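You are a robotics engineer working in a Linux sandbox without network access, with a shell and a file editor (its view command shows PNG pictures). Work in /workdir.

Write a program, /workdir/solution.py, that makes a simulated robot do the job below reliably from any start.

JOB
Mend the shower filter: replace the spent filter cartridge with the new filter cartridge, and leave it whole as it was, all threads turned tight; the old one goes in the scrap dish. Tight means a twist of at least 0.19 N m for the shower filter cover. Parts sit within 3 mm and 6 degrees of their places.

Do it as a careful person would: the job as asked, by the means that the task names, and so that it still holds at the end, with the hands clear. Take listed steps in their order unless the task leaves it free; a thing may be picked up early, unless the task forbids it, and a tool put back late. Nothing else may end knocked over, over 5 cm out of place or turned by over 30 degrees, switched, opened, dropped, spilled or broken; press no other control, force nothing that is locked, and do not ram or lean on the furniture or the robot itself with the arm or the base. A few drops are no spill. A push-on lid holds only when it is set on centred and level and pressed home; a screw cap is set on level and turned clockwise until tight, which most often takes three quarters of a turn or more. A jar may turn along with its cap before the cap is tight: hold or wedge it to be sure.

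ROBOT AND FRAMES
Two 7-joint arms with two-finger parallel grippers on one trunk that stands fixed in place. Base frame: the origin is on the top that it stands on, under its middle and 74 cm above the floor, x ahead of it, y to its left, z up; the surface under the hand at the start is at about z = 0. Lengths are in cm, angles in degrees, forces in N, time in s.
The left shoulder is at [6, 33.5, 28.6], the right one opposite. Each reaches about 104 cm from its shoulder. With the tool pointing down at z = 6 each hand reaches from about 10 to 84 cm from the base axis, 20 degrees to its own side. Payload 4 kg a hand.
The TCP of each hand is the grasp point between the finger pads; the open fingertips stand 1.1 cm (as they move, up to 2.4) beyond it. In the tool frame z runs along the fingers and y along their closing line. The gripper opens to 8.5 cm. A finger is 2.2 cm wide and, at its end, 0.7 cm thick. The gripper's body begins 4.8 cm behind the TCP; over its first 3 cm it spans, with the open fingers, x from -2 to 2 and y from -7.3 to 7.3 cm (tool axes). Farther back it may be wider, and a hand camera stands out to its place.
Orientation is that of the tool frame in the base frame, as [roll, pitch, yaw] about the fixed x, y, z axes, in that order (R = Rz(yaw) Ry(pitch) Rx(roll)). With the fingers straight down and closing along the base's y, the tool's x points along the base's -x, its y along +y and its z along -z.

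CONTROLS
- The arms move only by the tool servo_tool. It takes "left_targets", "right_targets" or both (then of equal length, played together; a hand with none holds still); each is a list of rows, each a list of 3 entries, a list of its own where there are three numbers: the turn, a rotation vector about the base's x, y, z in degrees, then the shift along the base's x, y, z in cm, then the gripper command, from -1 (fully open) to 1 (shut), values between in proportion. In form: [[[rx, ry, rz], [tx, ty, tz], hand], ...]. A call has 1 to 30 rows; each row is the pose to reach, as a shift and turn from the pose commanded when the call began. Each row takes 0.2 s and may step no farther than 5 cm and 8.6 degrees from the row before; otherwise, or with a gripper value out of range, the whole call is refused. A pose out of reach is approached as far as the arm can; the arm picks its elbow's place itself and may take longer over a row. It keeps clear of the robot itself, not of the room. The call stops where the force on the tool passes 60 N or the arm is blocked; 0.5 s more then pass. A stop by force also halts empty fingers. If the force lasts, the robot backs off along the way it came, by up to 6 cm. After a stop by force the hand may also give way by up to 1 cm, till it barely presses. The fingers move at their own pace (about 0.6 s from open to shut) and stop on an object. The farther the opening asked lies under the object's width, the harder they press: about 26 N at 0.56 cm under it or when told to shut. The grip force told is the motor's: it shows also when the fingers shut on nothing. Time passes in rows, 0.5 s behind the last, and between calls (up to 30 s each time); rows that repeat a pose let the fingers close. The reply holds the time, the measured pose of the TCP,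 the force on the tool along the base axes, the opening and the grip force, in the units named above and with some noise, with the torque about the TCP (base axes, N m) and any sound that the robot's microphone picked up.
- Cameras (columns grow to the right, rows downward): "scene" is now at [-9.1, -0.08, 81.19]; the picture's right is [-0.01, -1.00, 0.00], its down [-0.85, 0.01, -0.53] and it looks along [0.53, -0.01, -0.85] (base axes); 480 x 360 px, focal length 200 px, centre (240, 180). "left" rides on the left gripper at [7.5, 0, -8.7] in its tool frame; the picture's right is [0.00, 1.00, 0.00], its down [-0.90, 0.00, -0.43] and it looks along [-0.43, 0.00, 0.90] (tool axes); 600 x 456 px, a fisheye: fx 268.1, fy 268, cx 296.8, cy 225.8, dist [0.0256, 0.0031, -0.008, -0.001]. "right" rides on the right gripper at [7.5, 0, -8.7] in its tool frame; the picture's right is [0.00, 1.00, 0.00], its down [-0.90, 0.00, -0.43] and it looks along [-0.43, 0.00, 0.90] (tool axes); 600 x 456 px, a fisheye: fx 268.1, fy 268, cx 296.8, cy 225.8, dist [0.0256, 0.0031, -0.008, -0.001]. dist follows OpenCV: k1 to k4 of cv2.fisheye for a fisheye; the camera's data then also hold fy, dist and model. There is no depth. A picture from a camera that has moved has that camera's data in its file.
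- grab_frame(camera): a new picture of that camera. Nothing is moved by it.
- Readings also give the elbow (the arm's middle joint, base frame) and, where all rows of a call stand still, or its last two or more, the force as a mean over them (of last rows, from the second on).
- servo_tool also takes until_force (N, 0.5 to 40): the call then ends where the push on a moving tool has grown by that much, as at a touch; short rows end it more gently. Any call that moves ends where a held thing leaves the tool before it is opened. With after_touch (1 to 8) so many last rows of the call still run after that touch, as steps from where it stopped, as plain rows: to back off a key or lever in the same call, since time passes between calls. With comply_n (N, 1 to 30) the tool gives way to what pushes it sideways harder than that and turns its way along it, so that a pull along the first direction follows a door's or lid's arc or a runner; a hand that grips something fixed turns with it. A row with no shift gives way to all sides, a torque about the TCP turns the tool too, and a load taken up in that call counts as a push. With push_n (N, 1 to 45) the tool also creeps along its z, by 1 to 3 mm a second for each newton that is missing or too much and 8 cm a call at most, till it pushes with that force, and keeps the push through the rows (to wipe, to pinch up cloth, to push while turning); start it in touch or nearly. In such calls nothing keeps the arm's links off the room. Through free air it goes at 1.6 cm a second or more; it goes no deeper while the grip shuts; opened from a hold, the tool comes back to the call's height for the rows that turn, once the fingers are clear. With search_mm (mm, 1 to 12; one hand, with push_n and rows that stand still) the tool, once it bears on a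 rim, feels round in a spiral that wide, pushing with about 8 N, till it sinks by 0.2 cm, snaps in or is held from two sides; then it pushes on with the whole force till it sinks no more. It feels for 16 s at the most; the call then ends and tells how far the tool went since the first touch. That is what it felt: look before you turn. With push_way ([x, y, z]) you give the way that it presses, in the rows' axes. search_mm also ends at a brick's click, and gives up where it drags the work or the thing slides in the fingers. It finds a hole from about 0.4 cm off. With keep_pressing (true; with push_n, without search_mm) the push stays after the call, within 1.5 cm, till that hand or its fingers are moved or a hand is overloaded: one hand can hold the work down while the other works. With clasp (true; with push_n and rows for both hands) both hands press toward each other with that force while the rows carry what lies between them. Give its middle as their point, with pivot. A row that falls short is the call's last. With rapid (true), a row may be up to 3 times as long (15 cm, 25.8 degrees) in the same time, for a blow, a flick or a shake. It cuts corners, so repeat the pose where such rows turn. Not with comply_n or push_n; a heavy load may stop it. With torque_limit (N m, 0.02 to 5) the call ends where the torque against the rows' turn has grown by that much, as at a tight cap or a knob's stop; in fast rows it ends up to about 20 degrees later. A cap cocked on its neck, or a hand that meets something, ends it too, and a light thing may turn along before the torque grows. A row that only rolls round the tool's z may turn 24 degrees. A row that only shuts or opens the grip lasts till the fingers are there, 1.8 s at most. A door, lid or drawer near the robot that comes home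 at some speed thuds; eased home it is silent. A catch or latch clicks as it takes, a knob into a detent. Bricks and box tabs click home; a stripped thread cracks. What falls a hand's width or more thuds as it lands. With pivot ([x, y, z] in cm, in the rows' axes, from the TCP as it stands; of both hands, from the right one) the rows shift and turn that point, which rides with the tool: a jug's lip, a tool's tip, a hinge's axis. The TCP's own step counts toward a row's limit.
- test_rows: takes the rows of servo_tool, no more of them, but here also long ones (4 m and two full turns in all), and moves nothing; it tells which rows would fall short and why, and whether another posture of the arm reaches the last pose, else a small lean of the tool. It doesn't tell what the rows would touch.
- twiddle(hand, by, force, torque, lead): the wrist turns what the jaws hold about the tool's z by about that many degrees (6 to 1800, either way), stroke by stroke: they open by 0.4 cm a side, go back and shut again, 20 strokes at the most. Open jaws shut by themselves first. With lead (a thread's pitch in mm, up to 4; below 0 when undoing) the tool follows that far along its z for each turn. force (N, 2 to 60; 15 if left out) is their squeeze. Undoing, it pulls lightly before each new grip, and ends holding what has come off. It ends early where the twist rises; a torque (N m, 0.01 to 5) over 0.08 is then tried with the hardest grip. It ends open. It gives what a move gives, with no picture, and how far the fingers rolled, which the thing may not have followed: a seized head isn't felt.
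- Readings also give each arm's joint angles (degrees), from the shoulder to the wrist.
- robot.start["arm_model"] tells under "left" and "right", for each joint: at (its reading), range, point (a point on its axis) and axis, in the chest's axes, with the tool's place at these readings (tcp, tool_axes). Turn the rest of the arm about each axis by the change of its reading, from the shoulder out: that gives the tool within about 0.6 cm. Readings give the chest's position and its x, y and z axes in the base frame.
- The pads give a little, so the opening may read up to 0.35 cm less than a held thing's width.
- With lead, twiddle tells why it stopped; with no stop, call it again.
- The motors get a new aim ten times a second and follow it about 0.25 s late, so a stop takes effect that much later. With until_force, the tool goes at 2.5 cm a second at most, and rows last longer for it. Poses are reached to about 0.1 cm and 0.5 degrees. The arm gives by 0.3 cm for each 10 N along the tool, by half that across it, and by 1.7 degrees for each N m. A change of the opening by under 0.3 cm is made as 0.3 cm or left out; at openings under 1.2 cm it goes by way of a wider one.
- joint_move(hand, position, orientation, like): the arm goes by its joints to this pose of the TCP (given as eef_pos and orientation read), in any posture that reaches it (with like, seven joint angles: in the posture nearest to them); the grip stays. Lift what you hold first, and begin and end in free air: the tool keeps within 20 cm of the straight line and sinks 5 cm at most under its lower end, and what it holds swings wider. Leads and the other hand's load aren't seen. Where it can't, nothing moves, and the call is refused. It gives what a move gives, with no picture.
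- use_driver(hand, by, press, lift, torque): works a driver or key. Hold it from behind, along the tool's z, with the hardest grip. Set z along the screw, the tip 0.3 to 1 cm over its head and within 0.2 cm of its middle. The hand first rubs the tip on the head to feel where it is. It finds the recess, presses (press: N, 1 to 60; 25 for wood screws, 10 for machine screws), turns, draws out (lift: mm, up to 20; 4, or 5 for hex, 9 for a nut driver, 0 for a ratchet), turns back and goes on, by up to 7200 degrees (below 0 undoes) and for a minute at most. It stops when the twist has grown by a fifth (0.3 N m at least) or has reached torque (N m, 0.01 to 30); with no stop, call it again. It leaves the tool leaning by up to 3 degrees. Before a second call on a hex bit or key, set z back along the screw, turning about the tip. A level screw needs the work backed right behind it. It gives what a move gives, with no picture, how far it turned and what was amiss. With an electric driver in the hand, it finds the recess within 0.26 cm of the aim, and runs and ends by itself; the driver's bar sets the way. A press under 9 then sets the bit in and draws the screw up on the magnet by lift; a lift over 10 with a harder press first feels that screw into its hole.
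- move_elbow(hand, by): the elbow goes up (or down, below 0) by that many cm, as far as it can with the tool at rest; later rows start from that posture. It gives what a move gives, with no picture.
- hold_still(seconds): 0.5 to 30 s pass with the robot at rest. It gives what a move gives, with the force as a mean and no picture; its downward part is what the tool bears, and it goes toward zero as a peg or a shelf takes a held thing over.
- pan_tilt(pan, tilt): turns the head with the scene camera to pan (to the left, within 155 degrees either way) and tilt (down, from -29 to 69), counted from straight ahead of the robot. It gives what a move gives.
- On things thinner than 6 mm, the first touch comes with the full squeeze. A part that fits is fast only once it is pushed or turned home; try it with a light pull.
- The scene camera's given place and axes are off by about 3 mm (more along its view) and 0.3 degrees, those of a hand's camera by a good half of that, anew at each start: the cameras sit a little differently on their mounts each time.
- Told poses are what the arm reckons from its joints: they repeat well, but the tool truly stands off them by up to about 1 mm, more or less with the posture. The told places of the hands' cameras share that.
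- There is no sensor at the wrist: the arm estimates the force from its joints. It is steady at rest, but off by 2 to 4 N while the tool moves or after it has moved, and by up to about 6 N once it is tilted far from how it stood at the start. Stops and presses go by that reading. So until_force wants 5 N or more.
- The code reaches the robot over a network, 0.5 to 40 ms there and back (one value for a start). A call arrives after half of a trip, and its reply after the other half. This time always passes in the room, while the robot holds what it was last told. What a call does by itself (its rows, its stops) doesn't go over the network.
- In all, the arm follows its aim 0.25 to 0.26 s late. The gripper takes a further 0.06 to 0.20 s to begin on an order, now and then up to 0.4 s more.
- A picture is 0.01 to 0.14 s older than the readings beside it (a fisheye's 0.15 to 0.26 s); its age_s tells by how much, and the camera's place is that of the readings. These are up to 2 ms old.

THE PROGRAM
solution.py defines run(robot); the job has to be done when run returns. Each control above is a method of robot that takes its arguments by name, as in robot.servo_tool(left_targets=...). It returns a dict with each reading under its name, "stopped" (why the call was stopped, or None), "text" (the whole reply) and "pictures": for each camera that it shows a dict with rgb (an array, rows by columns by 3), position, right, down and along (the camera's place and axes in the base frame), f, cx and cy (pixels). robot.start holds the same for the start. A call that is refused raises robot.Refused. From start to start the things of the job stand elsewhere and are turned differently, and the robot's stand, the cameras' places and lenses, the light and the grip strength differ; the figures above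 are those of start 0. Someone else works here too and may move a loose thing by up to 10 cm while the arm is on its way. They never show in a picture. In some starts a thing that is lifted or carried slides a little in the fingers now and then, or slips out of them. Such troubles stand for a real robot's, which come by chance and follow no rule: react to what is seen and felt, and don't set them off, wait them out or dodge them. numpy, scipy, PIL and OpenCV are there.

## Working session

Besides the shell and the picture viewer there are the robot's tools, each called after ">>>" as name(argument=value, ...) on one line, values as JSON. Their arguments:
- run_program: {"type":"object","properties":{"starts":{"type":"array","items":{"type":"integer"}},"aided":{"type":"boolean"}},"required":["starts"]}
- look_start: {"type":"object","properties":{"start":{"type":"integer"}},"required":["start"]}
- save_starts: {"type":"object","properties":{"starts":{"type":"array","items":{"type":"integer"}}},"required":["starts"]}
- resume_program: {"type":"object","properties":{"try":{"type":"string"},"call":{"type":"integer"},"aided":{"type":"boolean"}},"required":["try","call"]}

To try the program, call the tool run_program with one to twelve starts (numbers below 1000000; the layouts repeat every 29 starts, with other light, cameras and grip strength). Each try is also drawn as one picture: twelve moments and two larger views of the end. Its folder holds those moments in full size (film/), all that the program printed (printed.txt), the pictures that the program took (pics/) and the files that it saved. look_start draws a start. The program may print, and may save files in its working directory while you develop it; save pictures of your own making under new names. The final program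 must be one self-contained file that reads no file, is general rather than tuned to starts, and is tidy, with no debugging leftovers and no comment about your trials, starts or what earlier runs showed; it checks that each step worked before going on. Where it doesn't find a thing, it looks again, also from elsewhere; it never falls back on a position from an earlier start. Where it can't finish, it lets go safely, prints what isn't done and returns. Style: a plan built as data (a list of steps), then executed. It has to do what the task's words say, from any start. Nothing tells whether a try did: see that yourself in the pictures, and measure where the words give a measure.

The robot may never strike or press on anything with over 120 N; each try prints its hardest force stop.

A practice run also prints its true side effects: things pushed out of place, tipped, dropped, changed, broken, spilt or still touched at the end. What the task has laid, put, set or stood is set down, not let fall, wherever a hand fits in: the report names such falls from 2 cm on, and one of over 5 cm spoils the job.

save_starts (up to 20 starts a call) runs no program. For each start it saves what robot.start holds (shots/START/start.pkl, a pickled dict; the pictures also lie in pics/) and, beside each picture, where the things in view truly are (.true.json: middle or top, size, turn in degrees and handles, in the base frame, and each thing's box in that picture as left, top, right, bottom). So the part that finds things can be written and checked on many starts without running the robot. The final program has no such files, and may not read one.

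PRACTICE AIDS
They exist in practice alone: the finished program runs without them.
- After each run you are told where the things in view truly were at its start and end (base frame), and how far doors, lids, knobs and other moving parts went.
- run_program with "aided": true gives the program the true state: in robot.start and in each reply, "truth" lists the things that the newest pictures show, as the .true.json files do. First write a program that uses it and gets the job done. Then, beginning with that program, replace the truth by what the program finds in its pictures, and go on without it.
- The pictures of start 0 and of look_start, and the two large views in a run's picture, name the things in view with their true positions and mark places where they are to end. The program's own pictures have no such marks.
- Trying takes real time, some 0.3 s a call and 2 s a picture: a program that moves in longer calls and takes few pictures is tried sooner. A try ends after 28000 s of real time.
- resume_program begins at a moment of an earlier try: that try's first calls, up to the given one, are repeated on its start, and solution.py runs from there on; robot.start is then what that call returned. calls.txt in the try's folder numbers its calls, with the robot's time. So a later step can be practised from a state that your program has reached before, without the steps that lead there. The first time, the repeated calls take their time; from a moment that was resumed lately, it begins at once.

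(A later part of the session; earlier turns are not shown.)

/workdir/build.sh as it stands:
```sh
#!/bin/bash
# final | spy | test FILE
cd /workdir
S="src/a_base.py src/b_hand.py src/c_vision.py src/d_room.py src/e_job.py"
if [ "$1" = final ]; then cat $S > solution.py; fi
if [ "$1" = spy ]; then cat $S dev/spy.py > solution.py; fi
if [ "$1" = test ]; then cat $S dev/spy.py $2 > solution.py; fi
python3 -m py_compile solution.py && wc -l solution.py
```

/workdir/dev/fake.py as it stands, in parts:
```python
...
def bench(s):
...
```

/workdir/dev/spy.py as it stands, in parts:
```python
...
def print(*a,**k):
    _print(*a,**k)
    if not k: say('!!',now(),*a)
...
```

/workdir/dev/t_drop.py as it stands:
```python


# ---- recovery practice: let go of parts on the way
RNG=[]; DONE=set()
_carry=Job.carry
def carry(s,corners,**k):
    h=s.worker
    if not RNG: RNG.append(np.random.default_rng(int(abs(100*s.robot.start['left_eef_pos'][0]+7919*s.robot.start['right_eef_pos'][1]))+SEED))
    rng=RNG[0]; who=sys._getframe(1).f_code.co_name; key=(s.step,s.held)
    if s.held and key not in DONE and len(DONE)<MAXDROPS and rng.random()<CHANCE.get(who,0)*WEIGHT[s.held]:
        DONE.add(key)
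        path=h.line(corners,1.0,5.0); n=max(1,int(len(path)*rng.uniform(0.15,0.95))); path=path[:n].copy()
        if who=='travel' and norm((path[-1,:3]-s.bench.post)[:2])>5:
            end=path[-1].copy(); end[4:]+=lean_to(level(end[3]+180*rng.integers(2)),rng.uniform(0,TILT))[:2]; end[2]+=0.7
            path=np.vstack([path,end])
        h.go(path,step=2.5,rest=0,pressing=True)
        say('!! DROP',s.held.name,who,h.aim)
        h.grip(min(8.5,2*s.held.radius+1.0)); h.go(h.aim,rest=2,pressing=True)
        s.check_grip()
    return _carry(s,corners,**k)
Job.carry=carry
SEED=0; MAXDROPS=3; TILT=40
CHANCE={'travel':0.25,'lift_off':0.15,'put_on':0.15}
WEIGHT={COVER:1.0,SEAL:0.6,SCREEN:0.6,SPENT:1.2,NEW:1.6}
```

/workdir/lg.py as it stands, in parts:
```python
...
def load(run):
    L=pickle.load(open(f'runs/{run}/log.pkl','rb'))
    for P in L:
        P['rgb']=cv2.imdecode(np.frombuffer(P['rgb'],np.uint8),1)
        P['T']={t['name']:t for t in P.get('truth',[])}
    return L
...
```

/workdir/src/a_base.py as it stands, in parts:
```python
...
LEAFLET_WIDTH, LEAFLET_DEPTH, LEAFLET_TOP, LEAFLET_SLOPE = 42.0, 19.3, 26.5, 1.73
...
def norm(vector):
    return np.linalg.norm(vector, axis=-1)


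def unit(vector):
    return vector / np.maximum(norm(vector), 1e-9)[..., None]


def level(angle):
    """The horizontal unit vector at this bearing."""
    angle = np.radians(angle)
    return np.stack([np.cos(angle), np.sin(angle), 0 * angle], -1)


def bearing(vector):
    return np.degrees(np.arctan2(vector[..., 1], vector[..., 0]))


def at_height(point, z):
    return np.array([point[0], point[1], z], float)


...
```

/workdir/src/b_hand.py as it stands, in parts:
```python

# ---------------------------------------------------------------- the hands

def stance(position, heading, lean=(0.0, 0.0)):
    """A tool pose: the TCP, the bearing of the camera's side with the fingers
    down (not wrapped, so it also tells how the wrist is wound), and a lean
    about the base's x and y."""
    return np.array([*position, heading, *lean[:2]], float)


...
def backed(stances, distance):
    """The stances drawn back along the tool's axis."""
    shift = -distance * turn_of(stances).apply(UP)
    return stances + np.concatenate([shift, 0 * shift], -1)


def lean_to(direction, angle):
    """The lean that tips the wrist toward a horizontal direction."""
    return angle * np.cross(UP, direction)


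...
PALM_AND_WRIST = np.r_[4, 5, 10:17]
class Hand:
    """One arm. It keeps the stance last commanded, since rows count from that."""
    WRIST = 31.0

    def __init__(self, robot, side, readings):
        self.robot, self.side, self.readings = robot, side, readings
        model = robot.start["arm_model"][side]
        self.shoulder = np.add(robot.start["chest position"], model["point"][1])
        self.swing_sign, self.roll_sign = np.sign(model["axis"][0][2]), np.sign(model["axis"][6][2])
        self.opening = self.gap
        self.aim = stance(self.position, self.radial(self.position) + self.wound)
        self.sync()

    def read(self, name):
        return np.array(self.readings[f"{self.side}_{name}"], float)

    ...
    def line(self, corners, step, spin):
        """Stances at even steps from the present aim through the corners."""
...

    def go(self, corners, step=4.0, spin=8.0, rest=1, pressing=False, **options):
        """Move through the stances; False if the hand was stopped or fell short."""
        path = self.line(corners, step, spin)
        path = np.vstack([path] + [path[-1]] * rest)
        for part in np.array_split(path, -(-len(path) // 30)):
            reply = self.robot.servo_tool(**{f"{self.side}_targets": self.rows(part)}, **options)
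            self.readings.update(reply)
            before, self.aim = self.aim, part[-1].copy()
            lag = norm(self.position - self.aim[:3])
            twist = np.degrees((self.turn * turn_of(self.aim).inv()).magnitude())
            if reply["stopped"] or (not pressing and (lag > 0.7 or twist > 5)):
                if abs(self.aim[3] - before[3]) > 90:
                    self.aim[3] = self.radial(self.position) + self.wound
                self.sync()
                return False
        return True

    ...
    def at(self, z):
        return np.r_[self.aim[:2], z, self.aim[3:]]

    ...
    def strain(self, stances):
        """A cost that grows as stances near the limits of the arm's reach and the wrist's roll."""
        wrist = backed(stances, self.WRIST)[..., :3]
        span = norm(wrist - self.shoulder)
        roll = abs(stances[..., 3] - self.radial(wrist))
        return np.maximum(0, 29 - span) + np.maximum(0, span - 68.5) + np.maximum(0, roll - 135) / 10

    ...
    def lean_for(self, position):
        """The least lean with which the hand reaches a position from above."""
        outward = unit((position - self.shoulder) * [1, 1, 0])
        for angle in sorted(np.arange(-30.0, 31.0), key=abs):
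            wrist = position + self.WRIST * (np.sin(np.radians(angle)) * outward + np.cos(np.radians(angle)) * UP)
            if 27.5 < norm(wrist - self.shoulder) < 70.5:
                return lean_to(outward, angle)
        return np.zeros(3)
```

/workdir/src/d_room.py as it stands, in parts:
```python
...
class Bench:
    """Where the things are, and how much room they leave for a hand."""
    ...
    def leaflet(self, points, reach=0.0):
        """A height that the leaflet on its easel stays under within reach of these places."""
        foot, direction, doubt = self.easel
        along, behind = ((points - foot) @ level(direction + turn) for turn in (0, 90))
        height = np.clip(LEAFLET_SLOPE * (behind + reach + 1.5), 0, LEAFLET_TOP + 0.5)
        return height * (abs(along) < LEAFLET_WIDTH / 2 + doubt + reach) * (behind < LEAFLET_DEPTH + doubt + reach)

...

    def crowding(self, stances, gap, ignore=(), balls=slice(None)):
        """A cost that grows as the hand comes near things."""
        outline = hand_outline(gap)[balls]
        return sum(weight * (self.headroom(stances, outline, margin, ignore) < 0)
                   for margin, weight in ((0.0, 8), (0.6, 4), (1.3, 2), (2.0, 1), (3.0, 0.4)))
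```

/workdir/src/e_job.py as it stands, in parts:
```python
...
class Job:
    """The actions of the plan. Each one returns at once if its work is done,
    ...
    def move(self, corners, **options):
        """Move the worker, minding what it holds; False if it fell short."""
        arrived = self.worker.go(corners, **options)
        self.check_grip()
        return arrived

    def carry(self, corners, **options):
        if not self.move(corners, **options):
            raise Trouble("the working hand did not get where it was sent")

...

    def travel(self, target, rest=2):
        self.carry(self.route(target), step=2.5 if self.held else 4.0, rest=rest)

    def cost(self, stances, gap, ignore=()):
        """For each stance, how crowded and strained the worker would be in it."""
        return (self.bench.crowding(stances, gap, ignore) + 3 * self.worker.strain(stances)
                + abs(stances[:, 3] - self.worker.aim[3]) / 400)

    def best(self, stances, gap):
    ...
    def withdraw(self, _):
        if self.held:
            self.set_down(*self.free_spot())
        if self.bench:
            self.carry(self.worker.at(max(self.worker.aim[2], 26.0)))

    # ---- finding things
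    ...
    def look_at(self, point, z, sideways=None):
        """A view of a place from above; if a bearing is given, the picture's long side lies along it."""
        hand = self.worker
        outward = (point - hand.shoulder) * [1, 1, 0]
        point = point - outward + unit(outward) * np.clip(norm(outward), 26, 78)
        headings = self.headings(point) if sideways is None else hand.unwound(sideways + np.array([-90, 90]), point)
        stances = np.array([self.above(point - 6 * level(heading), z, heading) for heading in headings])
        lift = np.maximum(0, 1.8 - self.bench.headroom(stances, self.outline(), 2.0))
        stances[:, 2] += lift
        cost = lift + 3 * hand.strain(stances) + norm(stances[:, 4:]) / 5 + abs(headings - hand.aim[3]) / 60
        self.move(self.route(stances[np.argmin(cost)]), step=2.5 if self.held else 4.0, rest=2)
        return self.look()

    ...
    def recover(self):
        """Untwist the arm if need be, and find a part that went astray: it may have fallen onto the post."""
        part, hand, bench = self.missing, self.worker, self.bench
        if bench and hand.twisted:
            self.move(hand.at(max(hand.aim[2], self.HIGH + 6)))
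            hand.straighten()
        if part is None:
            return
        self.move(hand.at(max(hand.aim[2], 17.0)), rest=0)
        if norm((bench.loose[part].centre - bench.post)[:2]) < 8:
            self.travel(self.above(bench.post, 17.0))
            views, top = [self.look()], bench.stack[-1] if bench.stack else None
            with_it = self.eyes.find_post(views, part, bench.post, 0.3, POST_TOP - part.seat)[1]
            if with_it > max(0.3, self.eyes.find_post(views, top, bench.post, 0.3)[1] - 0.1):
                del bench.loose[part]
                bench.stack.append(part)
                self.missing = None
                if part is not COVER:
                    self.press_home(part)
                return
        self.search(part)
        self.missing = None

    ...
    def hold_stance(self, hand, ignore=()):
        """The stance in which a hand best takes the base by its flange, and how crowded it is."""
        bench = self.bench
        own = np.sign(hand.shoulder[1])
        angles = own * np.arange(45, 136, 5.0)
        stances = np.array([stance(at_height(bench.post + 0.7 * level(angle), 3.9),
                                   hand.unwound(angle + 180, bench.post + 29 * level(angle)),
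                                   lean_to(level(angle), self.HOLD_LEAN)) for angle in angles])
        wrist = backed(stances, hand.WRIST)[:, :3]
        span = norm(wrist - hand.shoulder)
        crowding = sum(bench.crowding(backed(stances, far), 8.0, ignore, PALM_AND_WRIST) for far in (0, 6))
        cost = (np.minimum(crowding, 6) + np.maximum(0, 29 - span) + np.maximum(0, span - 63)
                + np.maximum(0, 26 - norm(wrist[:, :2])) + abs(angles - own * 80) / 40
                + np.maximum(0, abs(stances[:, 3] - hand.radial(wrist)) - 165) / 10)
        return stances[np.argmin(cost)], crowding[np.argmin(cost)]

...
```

```bash
cd /workdir; cp -r src dev/src_036; python3 - <<'E'
import re
def sub(f,a,b):
    s=open(f).read(); assert s.count(a)==1,(f,a,s.count(a)); open(f,'w').write(s.replace(a,b))
H='src/b_hand.py'; R='src/d_room.py'; J='src/e_job.py'
sub(H,'''def lean_to(direction, angle):''','''def wrist_of(stances):
    return backed(stances, WRIST)[..., :3]


def lean_to(direction, angle):''')
sub(H,'''# ---------------------------------------------------------------- the hands

''','''# ---------------------------------------------------------------- the hands

WRIST = 31.0                # from the TCP to the wrist
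SPAN = (27.5, 72.5)         # how near to the shoulder the wrist can be, and how far from it


''')
sub(H,'''rows count from that."""
    WRIST = 31.0

''','''rows count from that."""

''')
sub(H,'''    def go(self, corners, step=4.0, spin=8.0, rest=1, pressing=False, **options):
        """Move through the stances; False if the hand was stopped or fell short."""
        path = self.line(corners, step, spin)
''','''    def within_reach(self, stances):
        """The stances, shifted toward or away from the shoulder as far as the arm's length demands."""
        offset = wrist_of(stances) - self.shoulder
        span = norm(offset[..., :2])
        nearest, farthest = (np.sqrt(np.maximum(0, limit ** 2 - offset[..., 2] ** 2)) for limit in SPAN)
        shift = unit(offset * [1, 1, 0]) * (np.clip(span, nearest, farthest) - span)[..., None]
        return stances + np.concatenate([shift, 0 * shift], -1)

    def go(self, corners, step=4.0, spin=8.0, rest=1, pressing=False, **options):
        """Move through the stances; False if the hand was stopped or fell short."""
        path = self.line(corners, step, spin)
        path = self.line(np.vstack([self.within_reach(path)[:-1], path[-1]]), step, spin)
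''')
sub(H,'''        wrist = backed(stances, self.WRIST)[..., :3]
        span = norm(wrist - self.shoulder)
        roll''','''        wrist = wrist_of(stances)
        span = norm(wrist - self.shoulder)
        roll''')
sub(H,'''position + self.WRIST * (''','''position + WRIST * (''')
sub(H,'''            if 27.5 < norm(wrist - self.shoulder) < 70.5:''','''            if SPAN[0] < norm(wrist - self.shoulder) < SPAN[1] - 2:''')
sub(R,'''    def crowding(self, stances''','''    def hindrance(self, shoulder, stances):
        """A cost that grows as the arm from a shoulder to these stances comes near the head's mast or the leaflet."""
        arm, share = wrist_of(stances) - shoulder, np.linspace(0.1, 1, 12)[:, None]
        points = shoulder + share[..., None] * arm
        bend = np.sqrt(np.maximum(0, SPAN[1] ** 2 - norm(arm) ** 2)) * np.minimum(share, 1 - share) / 2
        low = self.leaflet(points, 3.0) + 6 - points[..., 2] - bend
        return np.maximum(0, low.max(0)) + np.maximum(0, 13.5 - norm(points[..., :2]).min(0))

    def crowding(self, stances''')
sub(J,'''        return (self.bench.crowding(stances, gap, ignore) + 3 * self.worker.strain(stances)
                + abs(stances[:, 3] - self.worker.aim[3]) / 400)
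''','''        return (self.bench.crowding(stances, gap, ignore) + self.effort(stances)
                + abs(stances[:, 3] - self.worker.aim[3]) / 400)

    def effort(self, stances):
        return 3 * (self.worker.strain(stances) + self.bench.hindrance(self.worker.shoulder, stances))
''')
sub(J,'''        point = point - outward + unit(outward) * np.clip(norm(outward), 26, 78)
''','''        point = point - outward + level(np.clip(bearing(outward), -72, 72)) * np.clip(norm(outward), 26, 78)
''')
sub(J,'''cost = lift + 3 * hand.strain(stances) + norm''','''cost = lift + self.effort(stances) + norm''')
sub(J,'''        wrist = backed(stances, hand.WRIST)[:, :3]
        span = norm(wrist - hand.shoulder)
        crowding = sum(bench.crowding(backed(stances, far), 8.0, ignore, PALM_AND_WRIST) for far in (0, 6))
        cost = (np.minimum(crowding, 6) + np.maximum(0, 29 - span) + np.maximum(0, span - 63)
''','''        wrist = wrist_of(stances)
        span, folded = norm(wrist - hand.shoulder), norm((wrist_of(backed(stances, 8.0)) - hand.shoulder)[:, :2])
        crowding = sum(bench.crowding(backed(stances, far), 8.0, ignore, PALM_AND_WRIST) for far in (0, 6))
        cost = (np.minimum(crowding, 6) + 3 * np.maximum(0, 28 - folded) + np.maximum(0, span - 63)
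''')
sub(J,'''        if self.bench:
            self.carry(self.worker.at(max(self.worker.aim[2], 26.0)))
''','''        if self.bench:
            self.rise(26.0)
''')
sub(J,'''    def travel(self, target, rest=2):''','''    def rise(self, z):
        self.move(self.worker.within_reach(self.worker.at(max(self.worker.aim[2], z))))

    def travel(self, target, rest=2):''')
sub(J,'''            self.move(hand.at(max(hand.aim[2], self.HIGH + 6)))
''','''            self.rise(self.HIGH + 6)
''')
sub(J,'''        self.move(hand.at(max(hand.aim[2], 17.0)), rest=0)
''','''        self.rise(17.0)
''')
E
grep -n "WRIST" src/*.py
cat > dev/roles.py <<'E'
import sys; sys.path.insert(0,'/workdir')
for f in ('a_base','b_hand','c_vision','d_room','e_job'): exec(open(f'/workdir/src/{f}.py').read())
import pickle,json,glob
np.set_printoptions(suppress=True,precision=1,linewidth=200)
class R: start=pickle.load(open('/workdir/shots/0/start.pkl','rb'))
rows=[]
for s in range(40):
    T={}
    for f in glob.glob(f'/workdir/shots/{s}/pics/*.true.json'):
        d=json.load(open(f)); d=d if isinstance(d,list) else d.get('things',d)
        for t in d: T[t['name']]=t
    if 'shower filter work board' not in T or 'shower filter leaflet' not in T: print(s,'missing'); continue
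    B=T['shower filter work board']; L=T['shower filter leaflet']
    m=at_height(B['centre'],0); a=B['yaw']
    j=Job(R); b=j.bench=Bench(m,a,m+24*level(a)-1.8*level(a+90),[h.shoulder for h in j.hands])
    b.easel=at_height(L['centre'],0)-level(L['yaw']+90)*LEAFLET_DEPTH/2,L['yaw'],3.5
    out=[]
    for w,h in (j.hands,j.hands[::-1]):
        post, dish = (norm((point - w.shoulder)[:2]) for point in (b.post, b.dish))
        hs,c=j.hold_stance(h)
        hin=b.hindrance(w.shoulder,np.array([stance(at_height(p,z),0,w.lean_for(at_height(p,z))) for p,z in((b.post,7),(b.dish,5))]))
        awk=3 * max(0, 33 - post) + 3 * max(0, post - 62) + max(0, 26 - dish) + max(0, dish - 66)+ post / 50
        out.append((awk+c,'%s post %.0f dish %.0f awk %.1f crowd %.1f hd %.0f fold %.0f hind %s %s'%(w.side[0],post,dish,awk,c,hs[3],norm((wrist_of(backed(hs,8))-h.shoulder)[:2]),hin,b.hindrance(h.shoulder,hs[None]))))
    rows.append((a,m[0],s,m[:2],[o[1] for o in sorted(out)]))
for r in sorted(rows,key=lambda r:r[:3]): print(r[2],r[0],r[3],r[4][0],' | ',r[4][1])
E
python3 dev/roles.py
```

```text
src/b_hand.py:5:WRIST = 31.0                # from the TCP to the wrist
src/b_hand.py:29:    return backed(stances, WRIST)[..., :3]
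src/b_hand.py:53:PALM_AND_WRIST = np.r_[4, 5, 10:17]
src/b_hand.py:218:            wrist = position + WRIST * (np.sin(np.radians(angle)) * outward + np.cos(np.radians(angle)) * UP)
src/e_job.py:567:        crowding = sum(bench.crowding(backed(stances, far), 8.0, ignore, PALM_AND_WRIST) for far in (0, 6))
6 -90.0 [22.5  1. ] r post 54 dish 18 awk 8.8 crowd 0.4 hd -105 fold 31 hind [0. 0.] [0.]  |  l post 20 dish 58 awk 38.6 crowd 0.4 hd 105 fold 30 hind [0. 0.] [0.]
35 -90.0 [22.5  1. ] r post 54 dish 18 awk 8.8 crowd 0.4 hd -105 fold 31 hind [0. 0.] [0.]  |  l post 20 dish 58 awk 38.6 crowd 0.4 hd 105 fold 30 hind [0. 0.] [0.]
10 -90.0 [27.5  6. ] r post 61 dish 25 awk 1.9 crowd 0.4 hd -100 fold 36 hind [0. 0.] [0.]  |  l post 21 dish 55 awk 35.3 crowd 0.4 hd 100 fold 34 hind [0. 0.] [0.]
15 -90.0 [27.5  6. ] r post 61 dish 25 awk 1.9 crowd 0.4 hd -100 fold 36 hind [0. 0.] [0.]  |  l post 21 dish 55 awk 35.3 crowd 0.4 hd 100 fold 34 hind [0. 0.] [0.]
16 -90.0 [27.5  6. ] r post 61 dish 25 awk 1.9 crowd 0.4 hd -100 fold 36 hind [0. 0.] [0.]  |  l post 21 dish 55 awk 35.3 crowd 0.4 hd 100 fold 34 hind [0. 0.] [0.]
19 -90.0 [27.5  6. ] r post 61 dish 25 awk 1.9 crowd 0.4 hd -100 fold 36 hind [0. 0.] [0.]  |  l post 21 dish 55 awk 35.3 crowd 0.4 hd 100 fold 34 hind [0. 0.] [0.]
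27 -90.0 [27.5  6. ] r post 61 dish 25 awk 1.9 crowd 0.4 hd -100 fold 36 hind [0. 0.] [0.]  |  l post 21 dish 55 awk 35.3 crowd 0.4 hd 100 fold 34 hind [0. 0.] [0.]
39 -90.0 [27.5  6. ] r post 61 dish 25 awk 1.9 crowd 0.4 hd -100 fold 36 hind [0. 0.] [0.]  |  l post 21 dish 55 awk 35.3 crowd 0.4 hd 100 fold 34 hind [0. 0.] [0.]
22 0.0 [ 44.  -12.5] l post 52 dish 78 awk 13.4 crowd 0.4 hd 100 fold 32 hind [0.  1.6] [0.]  |  r post 28 dish 65 awk 17.0 crowd 30.8 hd -100 fold 29 hind [0. 0.] [16.]
23 0.0 [ 44.  -12.5] l post 52 dish 78 awk 13.4 crowd 0.4 hd 100 fold 32 hind [0.  0.3] [0.]  |  r post 28 dish 65 awk 17.0 crowd 30.8 hd -100 fold 29 hind [0. 0.] [16.]
25 0.0 [ 44.  -12.5] l post 52 dish 78 awk 13.4 crowd 0.4 hd 100 fold 32 hind [0.  0.3] [0.]  |  r post 28 dish 65 awk 17.0 crowd 30.8 hd -100 fold 29 hind [0. 0.] [14.5]
28 0.0 [ 44.  -12.5] l post 52 dish 78 awk 13.4 crowd 0.4 hd 100 fold 32 hind [0. 0.] [0.]  |  r post 28 dish 65 awk 17.0 crowd 30.8 hd -100 fold 29 hind [0. 0.] [16.]
14 0.0 [49.  -7.5] l post 50 dish 80 awk 14.6 crowd 0.4 hd 100 fold 34 hind [0. 0.] [0.]  |  r post 35 dish 72 awk 6.3 crowd 30.8 hd -100 fold 32 hind [0. 0.] [16.]
2 45.0 [36.4  4.6] l post 48 dish 50 awk 1.0 crowd 0.4 hd 100 fold 29 hind [0.8 1.1] [0.]  |  r post 31 dish 73 awk 14.1 crowd 0.4 hd -110 fold 33 hind [0. 0.] [0.8]
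13 45.0 [36.4  4.6] l post 48 dish 50 awk 1.0 crowd 0.4 hd 100 fold 29 hind [0. 0.] [0.]  |  r post 31 dish 73 awk 14.1 crowd 0.4 hd -115 fold 36 hind [0. 0.] [0.9]
31 45.0 [36.4  4.6] l post 48 dish 50 awk 1.0 crowd 0.4 hd 100 fold 29 hind [0.8 1.1] [0.]  |  r post 31 dish 73 awk 14.1 crowd 0.4 hd -110 fold 33 hind [0. 0.] [0.8]
3 45.0 [43.5  4.6] l post 51 dish 57 awk 1.0 crowd 0.4 hd 100 fold 35 hind [0. 0.] [0.]  |  r post 36 dish 78 awk 12.4 crowd 0.4 hd -105 fold 37 hind [0. 0.] [1.]
4 45.0 [43.5  4.6] l post 51 dish 57 awk 1.0 crowd 0.4 hd 100 fold 35 hind [0. 0.] [0.]  |  r post 36 dish 78 awk 12.4 crowd 0.4 hd -115 fold 43 hind [0. 0.] [0.]
26 45.0 [43.5  4.6] l post 51 dish 57 awk 1.0 crowd 0.4 hd 100 fold 35 hind [0. 0.] [0.]  |  r post 36 dish 78 awk 12.4 crowd 0.4 hd -105 fold 37 hind [0. 0.] [0.]
32 45.0 [43.5  4.6] l post 51 dish 57 awk 1.0 crowd 0.4 hd 100 fold 35 hind [0. 0.] [0.]  |  r post 36 dish 78 awk 12.4 crowd 0.4 hd -105 fold 37 hind [0. 0.] [1.]
33 45.0 [43.5  4.6] l post 51 dish 57 awk 1.0 crowd 0.4 hd 100 fold 35 hind [0. 0.] [0.]  |  r post 36 dish 78 awk 12.4 crowd 0.4 hd -115 fold 43 hind [0. 0.] [0.]
5 90.0 [37.5 -1. ] r post 37 dish 66 awk 0.7 crowd 0.4 hd -100 fold 44 hind [0.  0.4] [2.8]  |  l post 63 dish 35 awk 2.9 crowd 0.4 hd 100 fold 46 hind [1.7 0. ] [0.]
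8 90.0 [37.5 -1. ] r post 37 dish 66 awk 0.7 crowd 0.4 hd -100 fold 44 hind [0.  2.2] [0.]  |  l post 63 dish 35 awk 2.9 crowd 0.4 hd 100 fold 46 hind [0. 0.] [0.]
34 90.0 [37.5 -1. ] r post 37 dish 66 awk 0.7 crowd 0.4 hd -100 fold 44 hind [0.  0.4] [2.8]  |  l post 63 dish 35 awk 2.9 crowd 0.4 hd 100 fold 46 hind [1.7 0. ] [0.]
37 90.0 [37.5 -1. ] r post 37 dish 66 awk 0.7 crowd 0.4 hd -100 fold 44 hind [0.  2.2] [0.]  |  l post 63 dish 35 awk 2.9 crowd 0.4 hd 100 fold 46 hind [0. 0.] [0.]
17 90.0 [42.5 -6. ] r post 40 dish 64 awk 0.8 crowd 0.4 hd -100 fold 50 hind [0.  2.1] [0.]  |  l post 69 dish 41 awk 23.8 crowd 0.4 hd 100 fold 53 hind [1. 0.] [0.]
20 90.0 [42.5 -6. ] r post 40 dish 64 awk 0.8 crowd 0.4 hd -100 fold 50 hind [0.  0.1] [2.1]  |  l post 69 dish 41 awk 23.8 crowd 0.4 hd 100 fold 53 hind [2.6 0. ] [0.]
0 135.0 [41.4 -2.5] r post 54 dish 53 awk 1.1 crowd 0.4 hd -100 fold 57 hind [0. 0.] [0.]  |  l post 69 dish 27 awk 21.1 crowd 0.4 hd 100 fold 59 hind [0. 0.] [2.1]
1 135.0 [41.4 -2.5] r post 54 dish 53 awk 1.1 crowd 0.4 hd -100 fold 57 hind [0. 0.] [0.]  |  l post 69 dish 27 awk 21.1 crowd 0.4 hd 100 fold 59 hind [0. 0.] [2.3]
7 135.0 [41.4 -2.5] r post 54 dish 53 awk 1.1 crowd 0.4 hd -100 fold 57 hind [0. 0.] [0.]  |  l post 69 dish 27 awk 21.1 crowd 0.8 hd 110 fold 64 hind [0. 0.] [6.]
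9 135.0 [41.4 -2.5] r post 54 dish 53 awk 1.1 crowd 0.4 hd -100 fold 57 hind [0. 0.] [0.]  |  l post 69 dish 27 awk 21.1 crowd 0.4 hd 100 fold 59 hind [0. 0.] [3.4]
11 135.0 [41.4 -2.5] r post 54 dish 53 awk 1.1 crowd 0.4 hd -100 fold 57 hind [0. 0.] [0.]  |  l post 69 dish 27 awk 21.1 crowd 0.8 hd 115 fold 67 hind [0. 0.] [6.6]
12 135.0 [41.4 -2.5] r post 54 dish 53 awk 1.1 crowd 0.4 hd -100 fold 57 hind [1.1 1.3] [0.]  |  l post 69 dish 27 awk 21.1 crowd 0.4 hd 110 fold 64 hind [0. 0.] [3.2]
18 135.0 [41.4 -2.5] r post 54 dish 53 awk 1.1 crowd 0.4 hd -100 fold 57 hind [0. 0.] [0.]  |  l post 69 dish 27 awk 21.1 crowd 1.8 hd 115 fold 67 hind [0. 0.] [4.2]
21 135.0 [41.4 -2.5] r post 54 dish 53 awk 1.1 crowd 0.4 hd -100 fold 57 hind [0. 0.] [0.]  |  l post 69 dish 27 awk 21.1 crowd 0.4 hd 100 fold 59 hind [0. 0.] [2.5]
24 135.0 [41.4 -2.5] r post 54 dish 53 awk 1.1 crowd 0.4 hd -100 fold 57 hind [0.  1.3] [0.]  |  l post 69 dish 27 awk 21.1 crowd 0.8 hd 115 fold 67 hind [0. 0.] [4.2]
29 135.0 [41.4 -2.5] r post 54 dish 53 awk 1.1 crowd 0.4 hd -100 fold 57 hind [0. 0.] [0.]  |  l post 69 dish 27 awk 21.1 crowd 0.4 hd 100 fold 59 hind [0. 0.] [2.1]
30 135.0 [41.4 -2.5] r post 54 dish 53 awk 1.1 crowd 0.4 hd -100 fold 57 hind [0. 0.] [0.]  |  l post 69 dish 27 awk 21.1 crowd 0.4 hd 100 fold 59 hind [0. 0.] [2.3]
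36 135.0 [41.4 -2.5] r post 54 dish 53 awk 1.1 crowd 0.4 hd -100 fold 57 hind [0. 0.] [0.]  |  l post 69 dish 27 awk 21.1 crowd 0.8 hd 110 fold 64 hind [0. 0.] [6.]
38 135.0 [41.4 -2.5] r post 54 dish 53 awk 1.1 crowd 0.4 hd -100 fold 57 hind [0. 0.] [0.]  |  l post 69 dish 27 awk 21.1 crowd 0.4 hd 100 fold 59 hind [0. 0.] [3.4]
```

```bash
cd /workdir; ./build.sh test dev/t_drop.py; grep -l "leant" runs/03*/trace.txt
```

```text
1641 solution.py
runs/033_start27/trace.txt
runs/036_start11/trace.txt
runs/036_start26/trace.txt
```

>>> run_program(starts=[14,25,11,23,5,6,3,12], aided=true)

```text
start 14: the program ran to its end; ended at 610 s after 389 calls; force stops 0; side effects: none; picture: runs/037_start14/film.png
truly, at the start (base frame, cm): new filter cartridge middle [39.7, -7.8, 2.9], turned 154.0 degrees; shower filter cover middle [31.0, -9.9, 6.8], turned 0.0 degrees; scrap top [73.0, -9.3, 1.3], turned 0.0 degrees; shower filter leaflet middle [60.8, 12.7, 13.3], turned 3.0 degrees; shower filter work board middle [49.0, -7.5, 0.9], turned 0.0 degrees; scrap dish middle [73.0, -9.3, 2.2], turned 0.0 degrees; shower filter base middle [31.0, -9.9, 4.8], turned 0.0 degrees
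truly, at the end (base frame, cm): shower filter cover middle [31.0, -9.8, 6.8], turned 146.0 degrees; spent filter cartridge middle [72.2, -9.6, 3.3], turned -57.0 degrees; scrap top [73.0, -9.3, 1.3], turned 0.0 degrees; scrap dish middle [73.0, -9.3, 2.2], turned 0.0 degrees; shower filter leaflet middle [60.8, 12.7, 13.3], turned 3.0 degrees; shower filter work board middle [49.0, -7.4, 0.9], turned 0.0 degrees; shower filter base middle [31.0, -9.8, 4.8], turned -1.0 degrees
unscrew the cover and put it aside: the cover slipped out of the fingers
pull the seal off and put it aside: the seal slipped out of the fingers
pull the spent cartridge off and put it in the dish: the spent cartridge slipped out of the fingers
screw the cover on tight: the cover slipped out of the fingers
The filter has its new cartridge and is tight; the spent one is in the dish.

start 25: the program ran to its end; ended at 647 s after 421 calls; force stops 0; side effects: none; picture: runs/037_start25/film.png
truly, at the start (base frame, cm): new filter cartridge middle [42.7, -11.0, 2.9], turned 2.0 degrees; shower filter cover middle [26.0, -14.9, 6.8], turned 0.0 degrees; scrap top [68.0, -14.3, 1.3], turned 0.0 degrees; shower filter leaflet middle [45.6, 10.3, 13.3], turned -10.0 degrees; shower filter work board middle [44.0, -12.5, 0.9], turned 0.0 degrees; shower filter base middle [26.0, -14.9, 4.8], turned 0.0 degrees; scrap dish middle [68.0, -14.3, 2.2], turned 0.0 degrees
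truly, at the end (base frame, cm): shower filter cover middle [26.2, -14.7, 6.8], turned -105.0 degrees; spent filter cartridge middle [68.8, -15.9, 3.4], turned 180.0 degrees; scrap top [68.1, -14.5, 1.3], turned 0.0 degrees; scrap dish middle [68.1, -14.5, 2.2], turned 0.0 degrees; shower filter leaflet middle [45.6, 10.3, 13.3], turned -10.0 degrees; shower filter work board middle [44.2, -12.4, 0.9], turned 0.0 degrees
unscrew the cover and put it aside: the cover slipped out of the fingers
pull the seal off and put it aside: the seal slipped out of the fingers
pull the spent cartridge off and put it in the dish: the spent cartridge slipped out of the fingers
pull the spent cartridge off and put it in the dish: the spent cartridge was not found
put the screen back: the sediment screen is not where it should be
The filter has its new cartridge and is tight; the spent one is in the dish.

start 11: the program ran to its end; ended at 530 s after 349 calls; force stops 0; side effects: none; picture: runs/037_start11/film.png
truly, at the start (base frame, cm): new filter cartridge middle [34.3, 2.8, 2.9], turned 95.0 degrees; shower filter cover middle [55.8, -13.5, 6.8], turned 135.0 degrees; scrap top [25.7, 15.8, 1.3], turned 135.0 degrees; shower filter work board middle [41.4, -2.5, 0.9], turned 135.0 degrees; shower filter leaflet middle [29.1, -19.1, 13.3], turned 140.0 degrees; scrap dish middle [25.7, 15.8, 2.2], turned 135.0 degrees; shower filter base middle [55.8, -13.5, 4.8], turned 135.0 degrees
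truly, at the end (base frame, cm): new filter cartridge middle [56.0, -13.6, 4.7], turned 92.0 degrees; shower filter cover middle [56.0, -13.6, 6.8], turned -126.0 degrees; spent filter cartridge middle [27.5, 17.0, 3.3], turned 161.0 degrees; scrap top [25.8, 15.7, 1.3], turned 135.0 degrees; scrap dish middle [25.8, 15.7, 2.2], turned 135.0 degrees; shower filter work board middle [41.5, -2.5, 0.9], turned 135.0 degrees; shower filter leaflet middle [29.1, -19.1, 13.3], turned 140.0 degrees
pull the spent cartridge off and put it in the dish: the spent cartridge slipped out of the fingers
screw the cover on tight: the cover slipped out of the fingers
The filter has its new cartridge and is tight; the spent one is in the dish.

start 23: the program ran to its end; ended at 509 s after 340 calls; force stops 0; side effects: none; picture: runs/037_start23/film.png
truly, at the start (base frame, cm): new filter cartridge middle [37.0, -11.6, 2.9], turned 89.0 degrees; shower filter cover middle [26.0, -14.9, 6.8], turned 0.0 degrees; scrap top [68.0, -14.3, 1.3], turned 0.0 degrees; shower filter leaflet middle [33.9, 10.5, 13.3], turned 4.0 degrees; shower filter work board middle [44.0, -12.5, 0.9], turned 0.0 degrees; shower filter base middle [26.0, -14.9, 4.8], turned 0.0 degrees; scrap dish middle [68.0, -14.3, 2.2], turned 0.0 degrees
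truly, at the end (base frame, cm): shower filter cover middle [25.9, -14.7, 6.8], turned 59.0 degrees; spent filter cartridge middle [66.9, -13.7, 3.3], turned -152.0 degrees; scrap top [67.9, -14.2, 1.3], turned 0.0 degrees; scrap dish middle [67.9, -14.2, 2.2], turned 0.0 degrees; shower filter work board middle [43.9, -12.3, 0.9], turned 0.0 degrees; shower filter leaflet middle [33.9, 10.5, 13.3], turned 4.0 degrees; shower filter base middle [25.9, -14.7, 4.8], turned -1.0 degrees
pull the spent cartridge off and put it in the dish: the spent cartridge slipped out of the fingers
screw the cover on tight: the cover slipped out of the fingers
The filter has its new cartridge and is tight; the spent one is in the dish.

start 5: the program ran to its end; ended at 1301 s after 617 calls; force stops 0; side effects: none; picture: runs/037_start5/film.png
truly, at the start (base frame, cm): new filter cartridge middle [35.2, -3.1, 2.9], turned 161.0 degrees; shower filter cover middle [39.9, -19.0, 6.8], turned 90.0 degrees; scrap top [39.3, 23.0, 1.3], turned 90.0 degrees; scrap dish middle [39.3, 23.0, 2.2], turned 90.0 degrees; shower filter work board middle [37.5, -1.0, 0.9], turned 90.0 degrees; shower filter leaflet middle [16.0, 3.9, 13.3], turned 91.0 degrees; shower filter base middle [39.9, -19.0, 4.8], turned 90.0 degrees
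truly, at the end (base frame, cm): new filter cartridge middle [40.1, -19.2, 4.7], turned 160.0 degrees; shower filter cover middle [37.9, -17.1, 9.2], turned 118.0 degrees; spent filter cartridge middle [39.7, 22.7, 3.3], turned 152.0 degrees; scrap top [39.4, 22.9, 1.3], turned 90.0 degrees; shower filter base middle [40.0, -19.2, 4.8], turned 90.0 degrees; shower filter leaflet middle [16.0, 3.9, 13.3], turned 91.0 degrees; shower filter work board middle [37.6, -1.1, 0.9], turned 90.0 degrees
pull the spent cartridge off and put it in the dish: the spent cartridge slipped out of the fingers
screw the cover on tight: the cover slipped out of the fingers
screw the cover on tight: the cover was not found
screw the cover on tight: the cover was not found
screw the cover on tight: the cover was not found
screw the cover on tight: the cover was not found
screw the cover on tight: the cover was not found
screw the cover on tight: the cover was not found
Not done: screw the cover on tight; see that the spent cartridge is in the dish

start 6: the program ran to its end; ended at 715 s after 538 calls; force stops 0; side effects: none; picture: runs/037_start6/film.png
truly, at the start (base frame, cm): new filter cartridge middle [21.1, 0.8, 2.9], turned -18.0 degrees; shower filter cover middle [20.1, 19.0, 6.8], turned -90.0 degrees; scrap top [20.7, -23.0, 1.3], turned -90.0 degrees; shower filter leaflet middle [48.2, -5.9, 13.3], turned -90.0 degrees; shower filter work board middle [22.5, 1.0, 0.9], turned -90.0 degrees; shower filter base middle [20.1, 19.0, 4.8], turned -90.0 degrees; scrap dish middle [20.7, -23.0, 2.2], turned -90.0 degrees
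truly, at the end (base frame, cm): new filter cartridge middle [19.9, 19.2, 4.7], turned 165.0 degrees; shower filter cover middle [19.8, 19.1, 6.8], turned -73.0 degrees; spent filter cartridge middle [20.0, -23.1, 3.3], turned 167.0 degrees; scrap top [20.6, -22.9, 1.3], turned -90.0 degrees; scrap dish middle [20.6, -22.9, 2.2], turned -90.0 degrees; shower filter work board middle [22.3, 1.1, 0.9], turned -90.0 degrees; shower filter leaflet middle [48.2, -5.9, 13.3], turned -90.0 degrees; shower filter base middle [19.8, 19.1, 4.8], turned -91.0 degrees
fit the new cartridge: the new cartridge slipped out of the fingers
fit the new cartridge: the new cartridge is not on its seat
fit the new cartridge: the new cartridge is not on its seat
fit the new cartridge: the new cartridge is not on its seat
fit the new cartridge: the new cartridge is not on its seat
put the screen back: the sediment screen slipped out of the fingers
The filter has its new cartridge and is tight; the spent one is in the dish.

start 3: the program ran to its end; ended at 743 s after 476 calls; force stops 0; side effects: none; picture: runs/037_start3/film.png
truly, at the start (base frame, cm): new filter cartridge middle [47.2, -1.2, 2.9], turned 36.0 degrees; shower filter cover middle [32.5, -9.8, 6.8], turned 45.0 degrees; scrap top [61.7, 20.3, 1.3], turned 45.0 degrees; shower filter work board middle [43.5, 4.6, 0.9], turned 45.0 degrees; shower filter leaflet middle [27.3, 24.9, 13.3], turned 55.0 degrees; scrap dish middle [61.7, 20.3, 2.2], turned 45.0 degrees; shower filter base middle [32.5, -9.8, 4.8], turned 45.0 degrees
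truly, at the end (base frame, cm): shower filter cover middle [32.1, -9.7, 6.8], turned 106.0 degrees; spent filter cartridge middle [61.5, 19.8, 3.3], turned 50.0 degrees; scrap top [61.5, 20.3, 1.3], turned 45.0 degrees; scrap dish middle [61.5, 20.3, 2.2], turned 45.0 degrees; shower filter work board middle [43.2, 4.6, 0.9], turned 45.0 degrees; shower filter leaflet middle [27.3, 24.9, 13.3], turned 55.0 degrees
unscrew the cover and put it aside: the cover slipped out of the fingers
pull the seal off and put it aside: the seal slipped out of the fingers
screw the cover on tight: the cover slipped out of the fingers
The filter has its new cartridge and is tight; the spent one is in the dish.

start 12: the program ran to its end; ended at 468 s after 265 calls; force stops 0; side effects: sf new on the floor; picture: runs/037_start12/film.png
truly, at the start (base frame, cm): new filter cartridge middle [42.9, 0.7, 2.9], turned 15.0 degrees; shower filter cover middle [55.8, -13.5, 6.8], turned 135.0 degrees; scrap top [25.7, 15.8, 1.3], turned 135.0 degrees; shower filter leaflet middle [28.4, -26.4, 13.3], turned 143.0 degrees; shower filter base middle [55.8, -13.5, 4.8], turned 135.0 degrees; scrap dish middle [25.7, 15.8, 2.2], turned 135.0 degrees; shower filter work board middle [41.4, -2.5, 0.9], turned 135.0 degrees
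truly, at the end (base frame, cm): new filter cartridge middle [113.3, -61.0, -71.9], turned -4.0 degrees; steel sediment screen middle [34.9, -1.2, 1.4], turned -140.0 degrees; filter seal middle [43.5, -9.6, 1.4], turned 145.0 degrees; shower filter cover middle [61.5, -27.8, 5.0], turned -175.0 degrees; spent filter cartridge middle [26.0, 16.0, 3.3], turned -141.0 degrees; scrap top [25.7, 15.7, 1.3], turned 135.0 degrees; shower filter base middle [55.9, -13.6, 4.8], turned 135.0 degrees; shower filter work board middle [41.4, -2.6, 0.9], turned 135.0 degrees; shower filter leaflet middle [28.4, -26.4, 13.3], turned 143.0 degrees
unscrew the cover and put it aside: the cover slipped out of the fingers
fit the new cartridge: the new cartridge slipped out of the fingers
fit the new cartridge: the new cartridge is not as it was seen before
fit the new cartridge: the new cartridge is not as it was seen before
fit the new cartridge: the new cartridge is not as it was seen before
fit the new cartridge: the new cartridge is not as it was seen before
fit the new cartridge: the new cartridge is not as it was seen before
fit the new cartridge: the new cartridge is not as it was seen before
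Not done: fit the new cartridge; put the screen back; put the seal back; screw the cover on tight; see that the spent cartridge is in the dish
```

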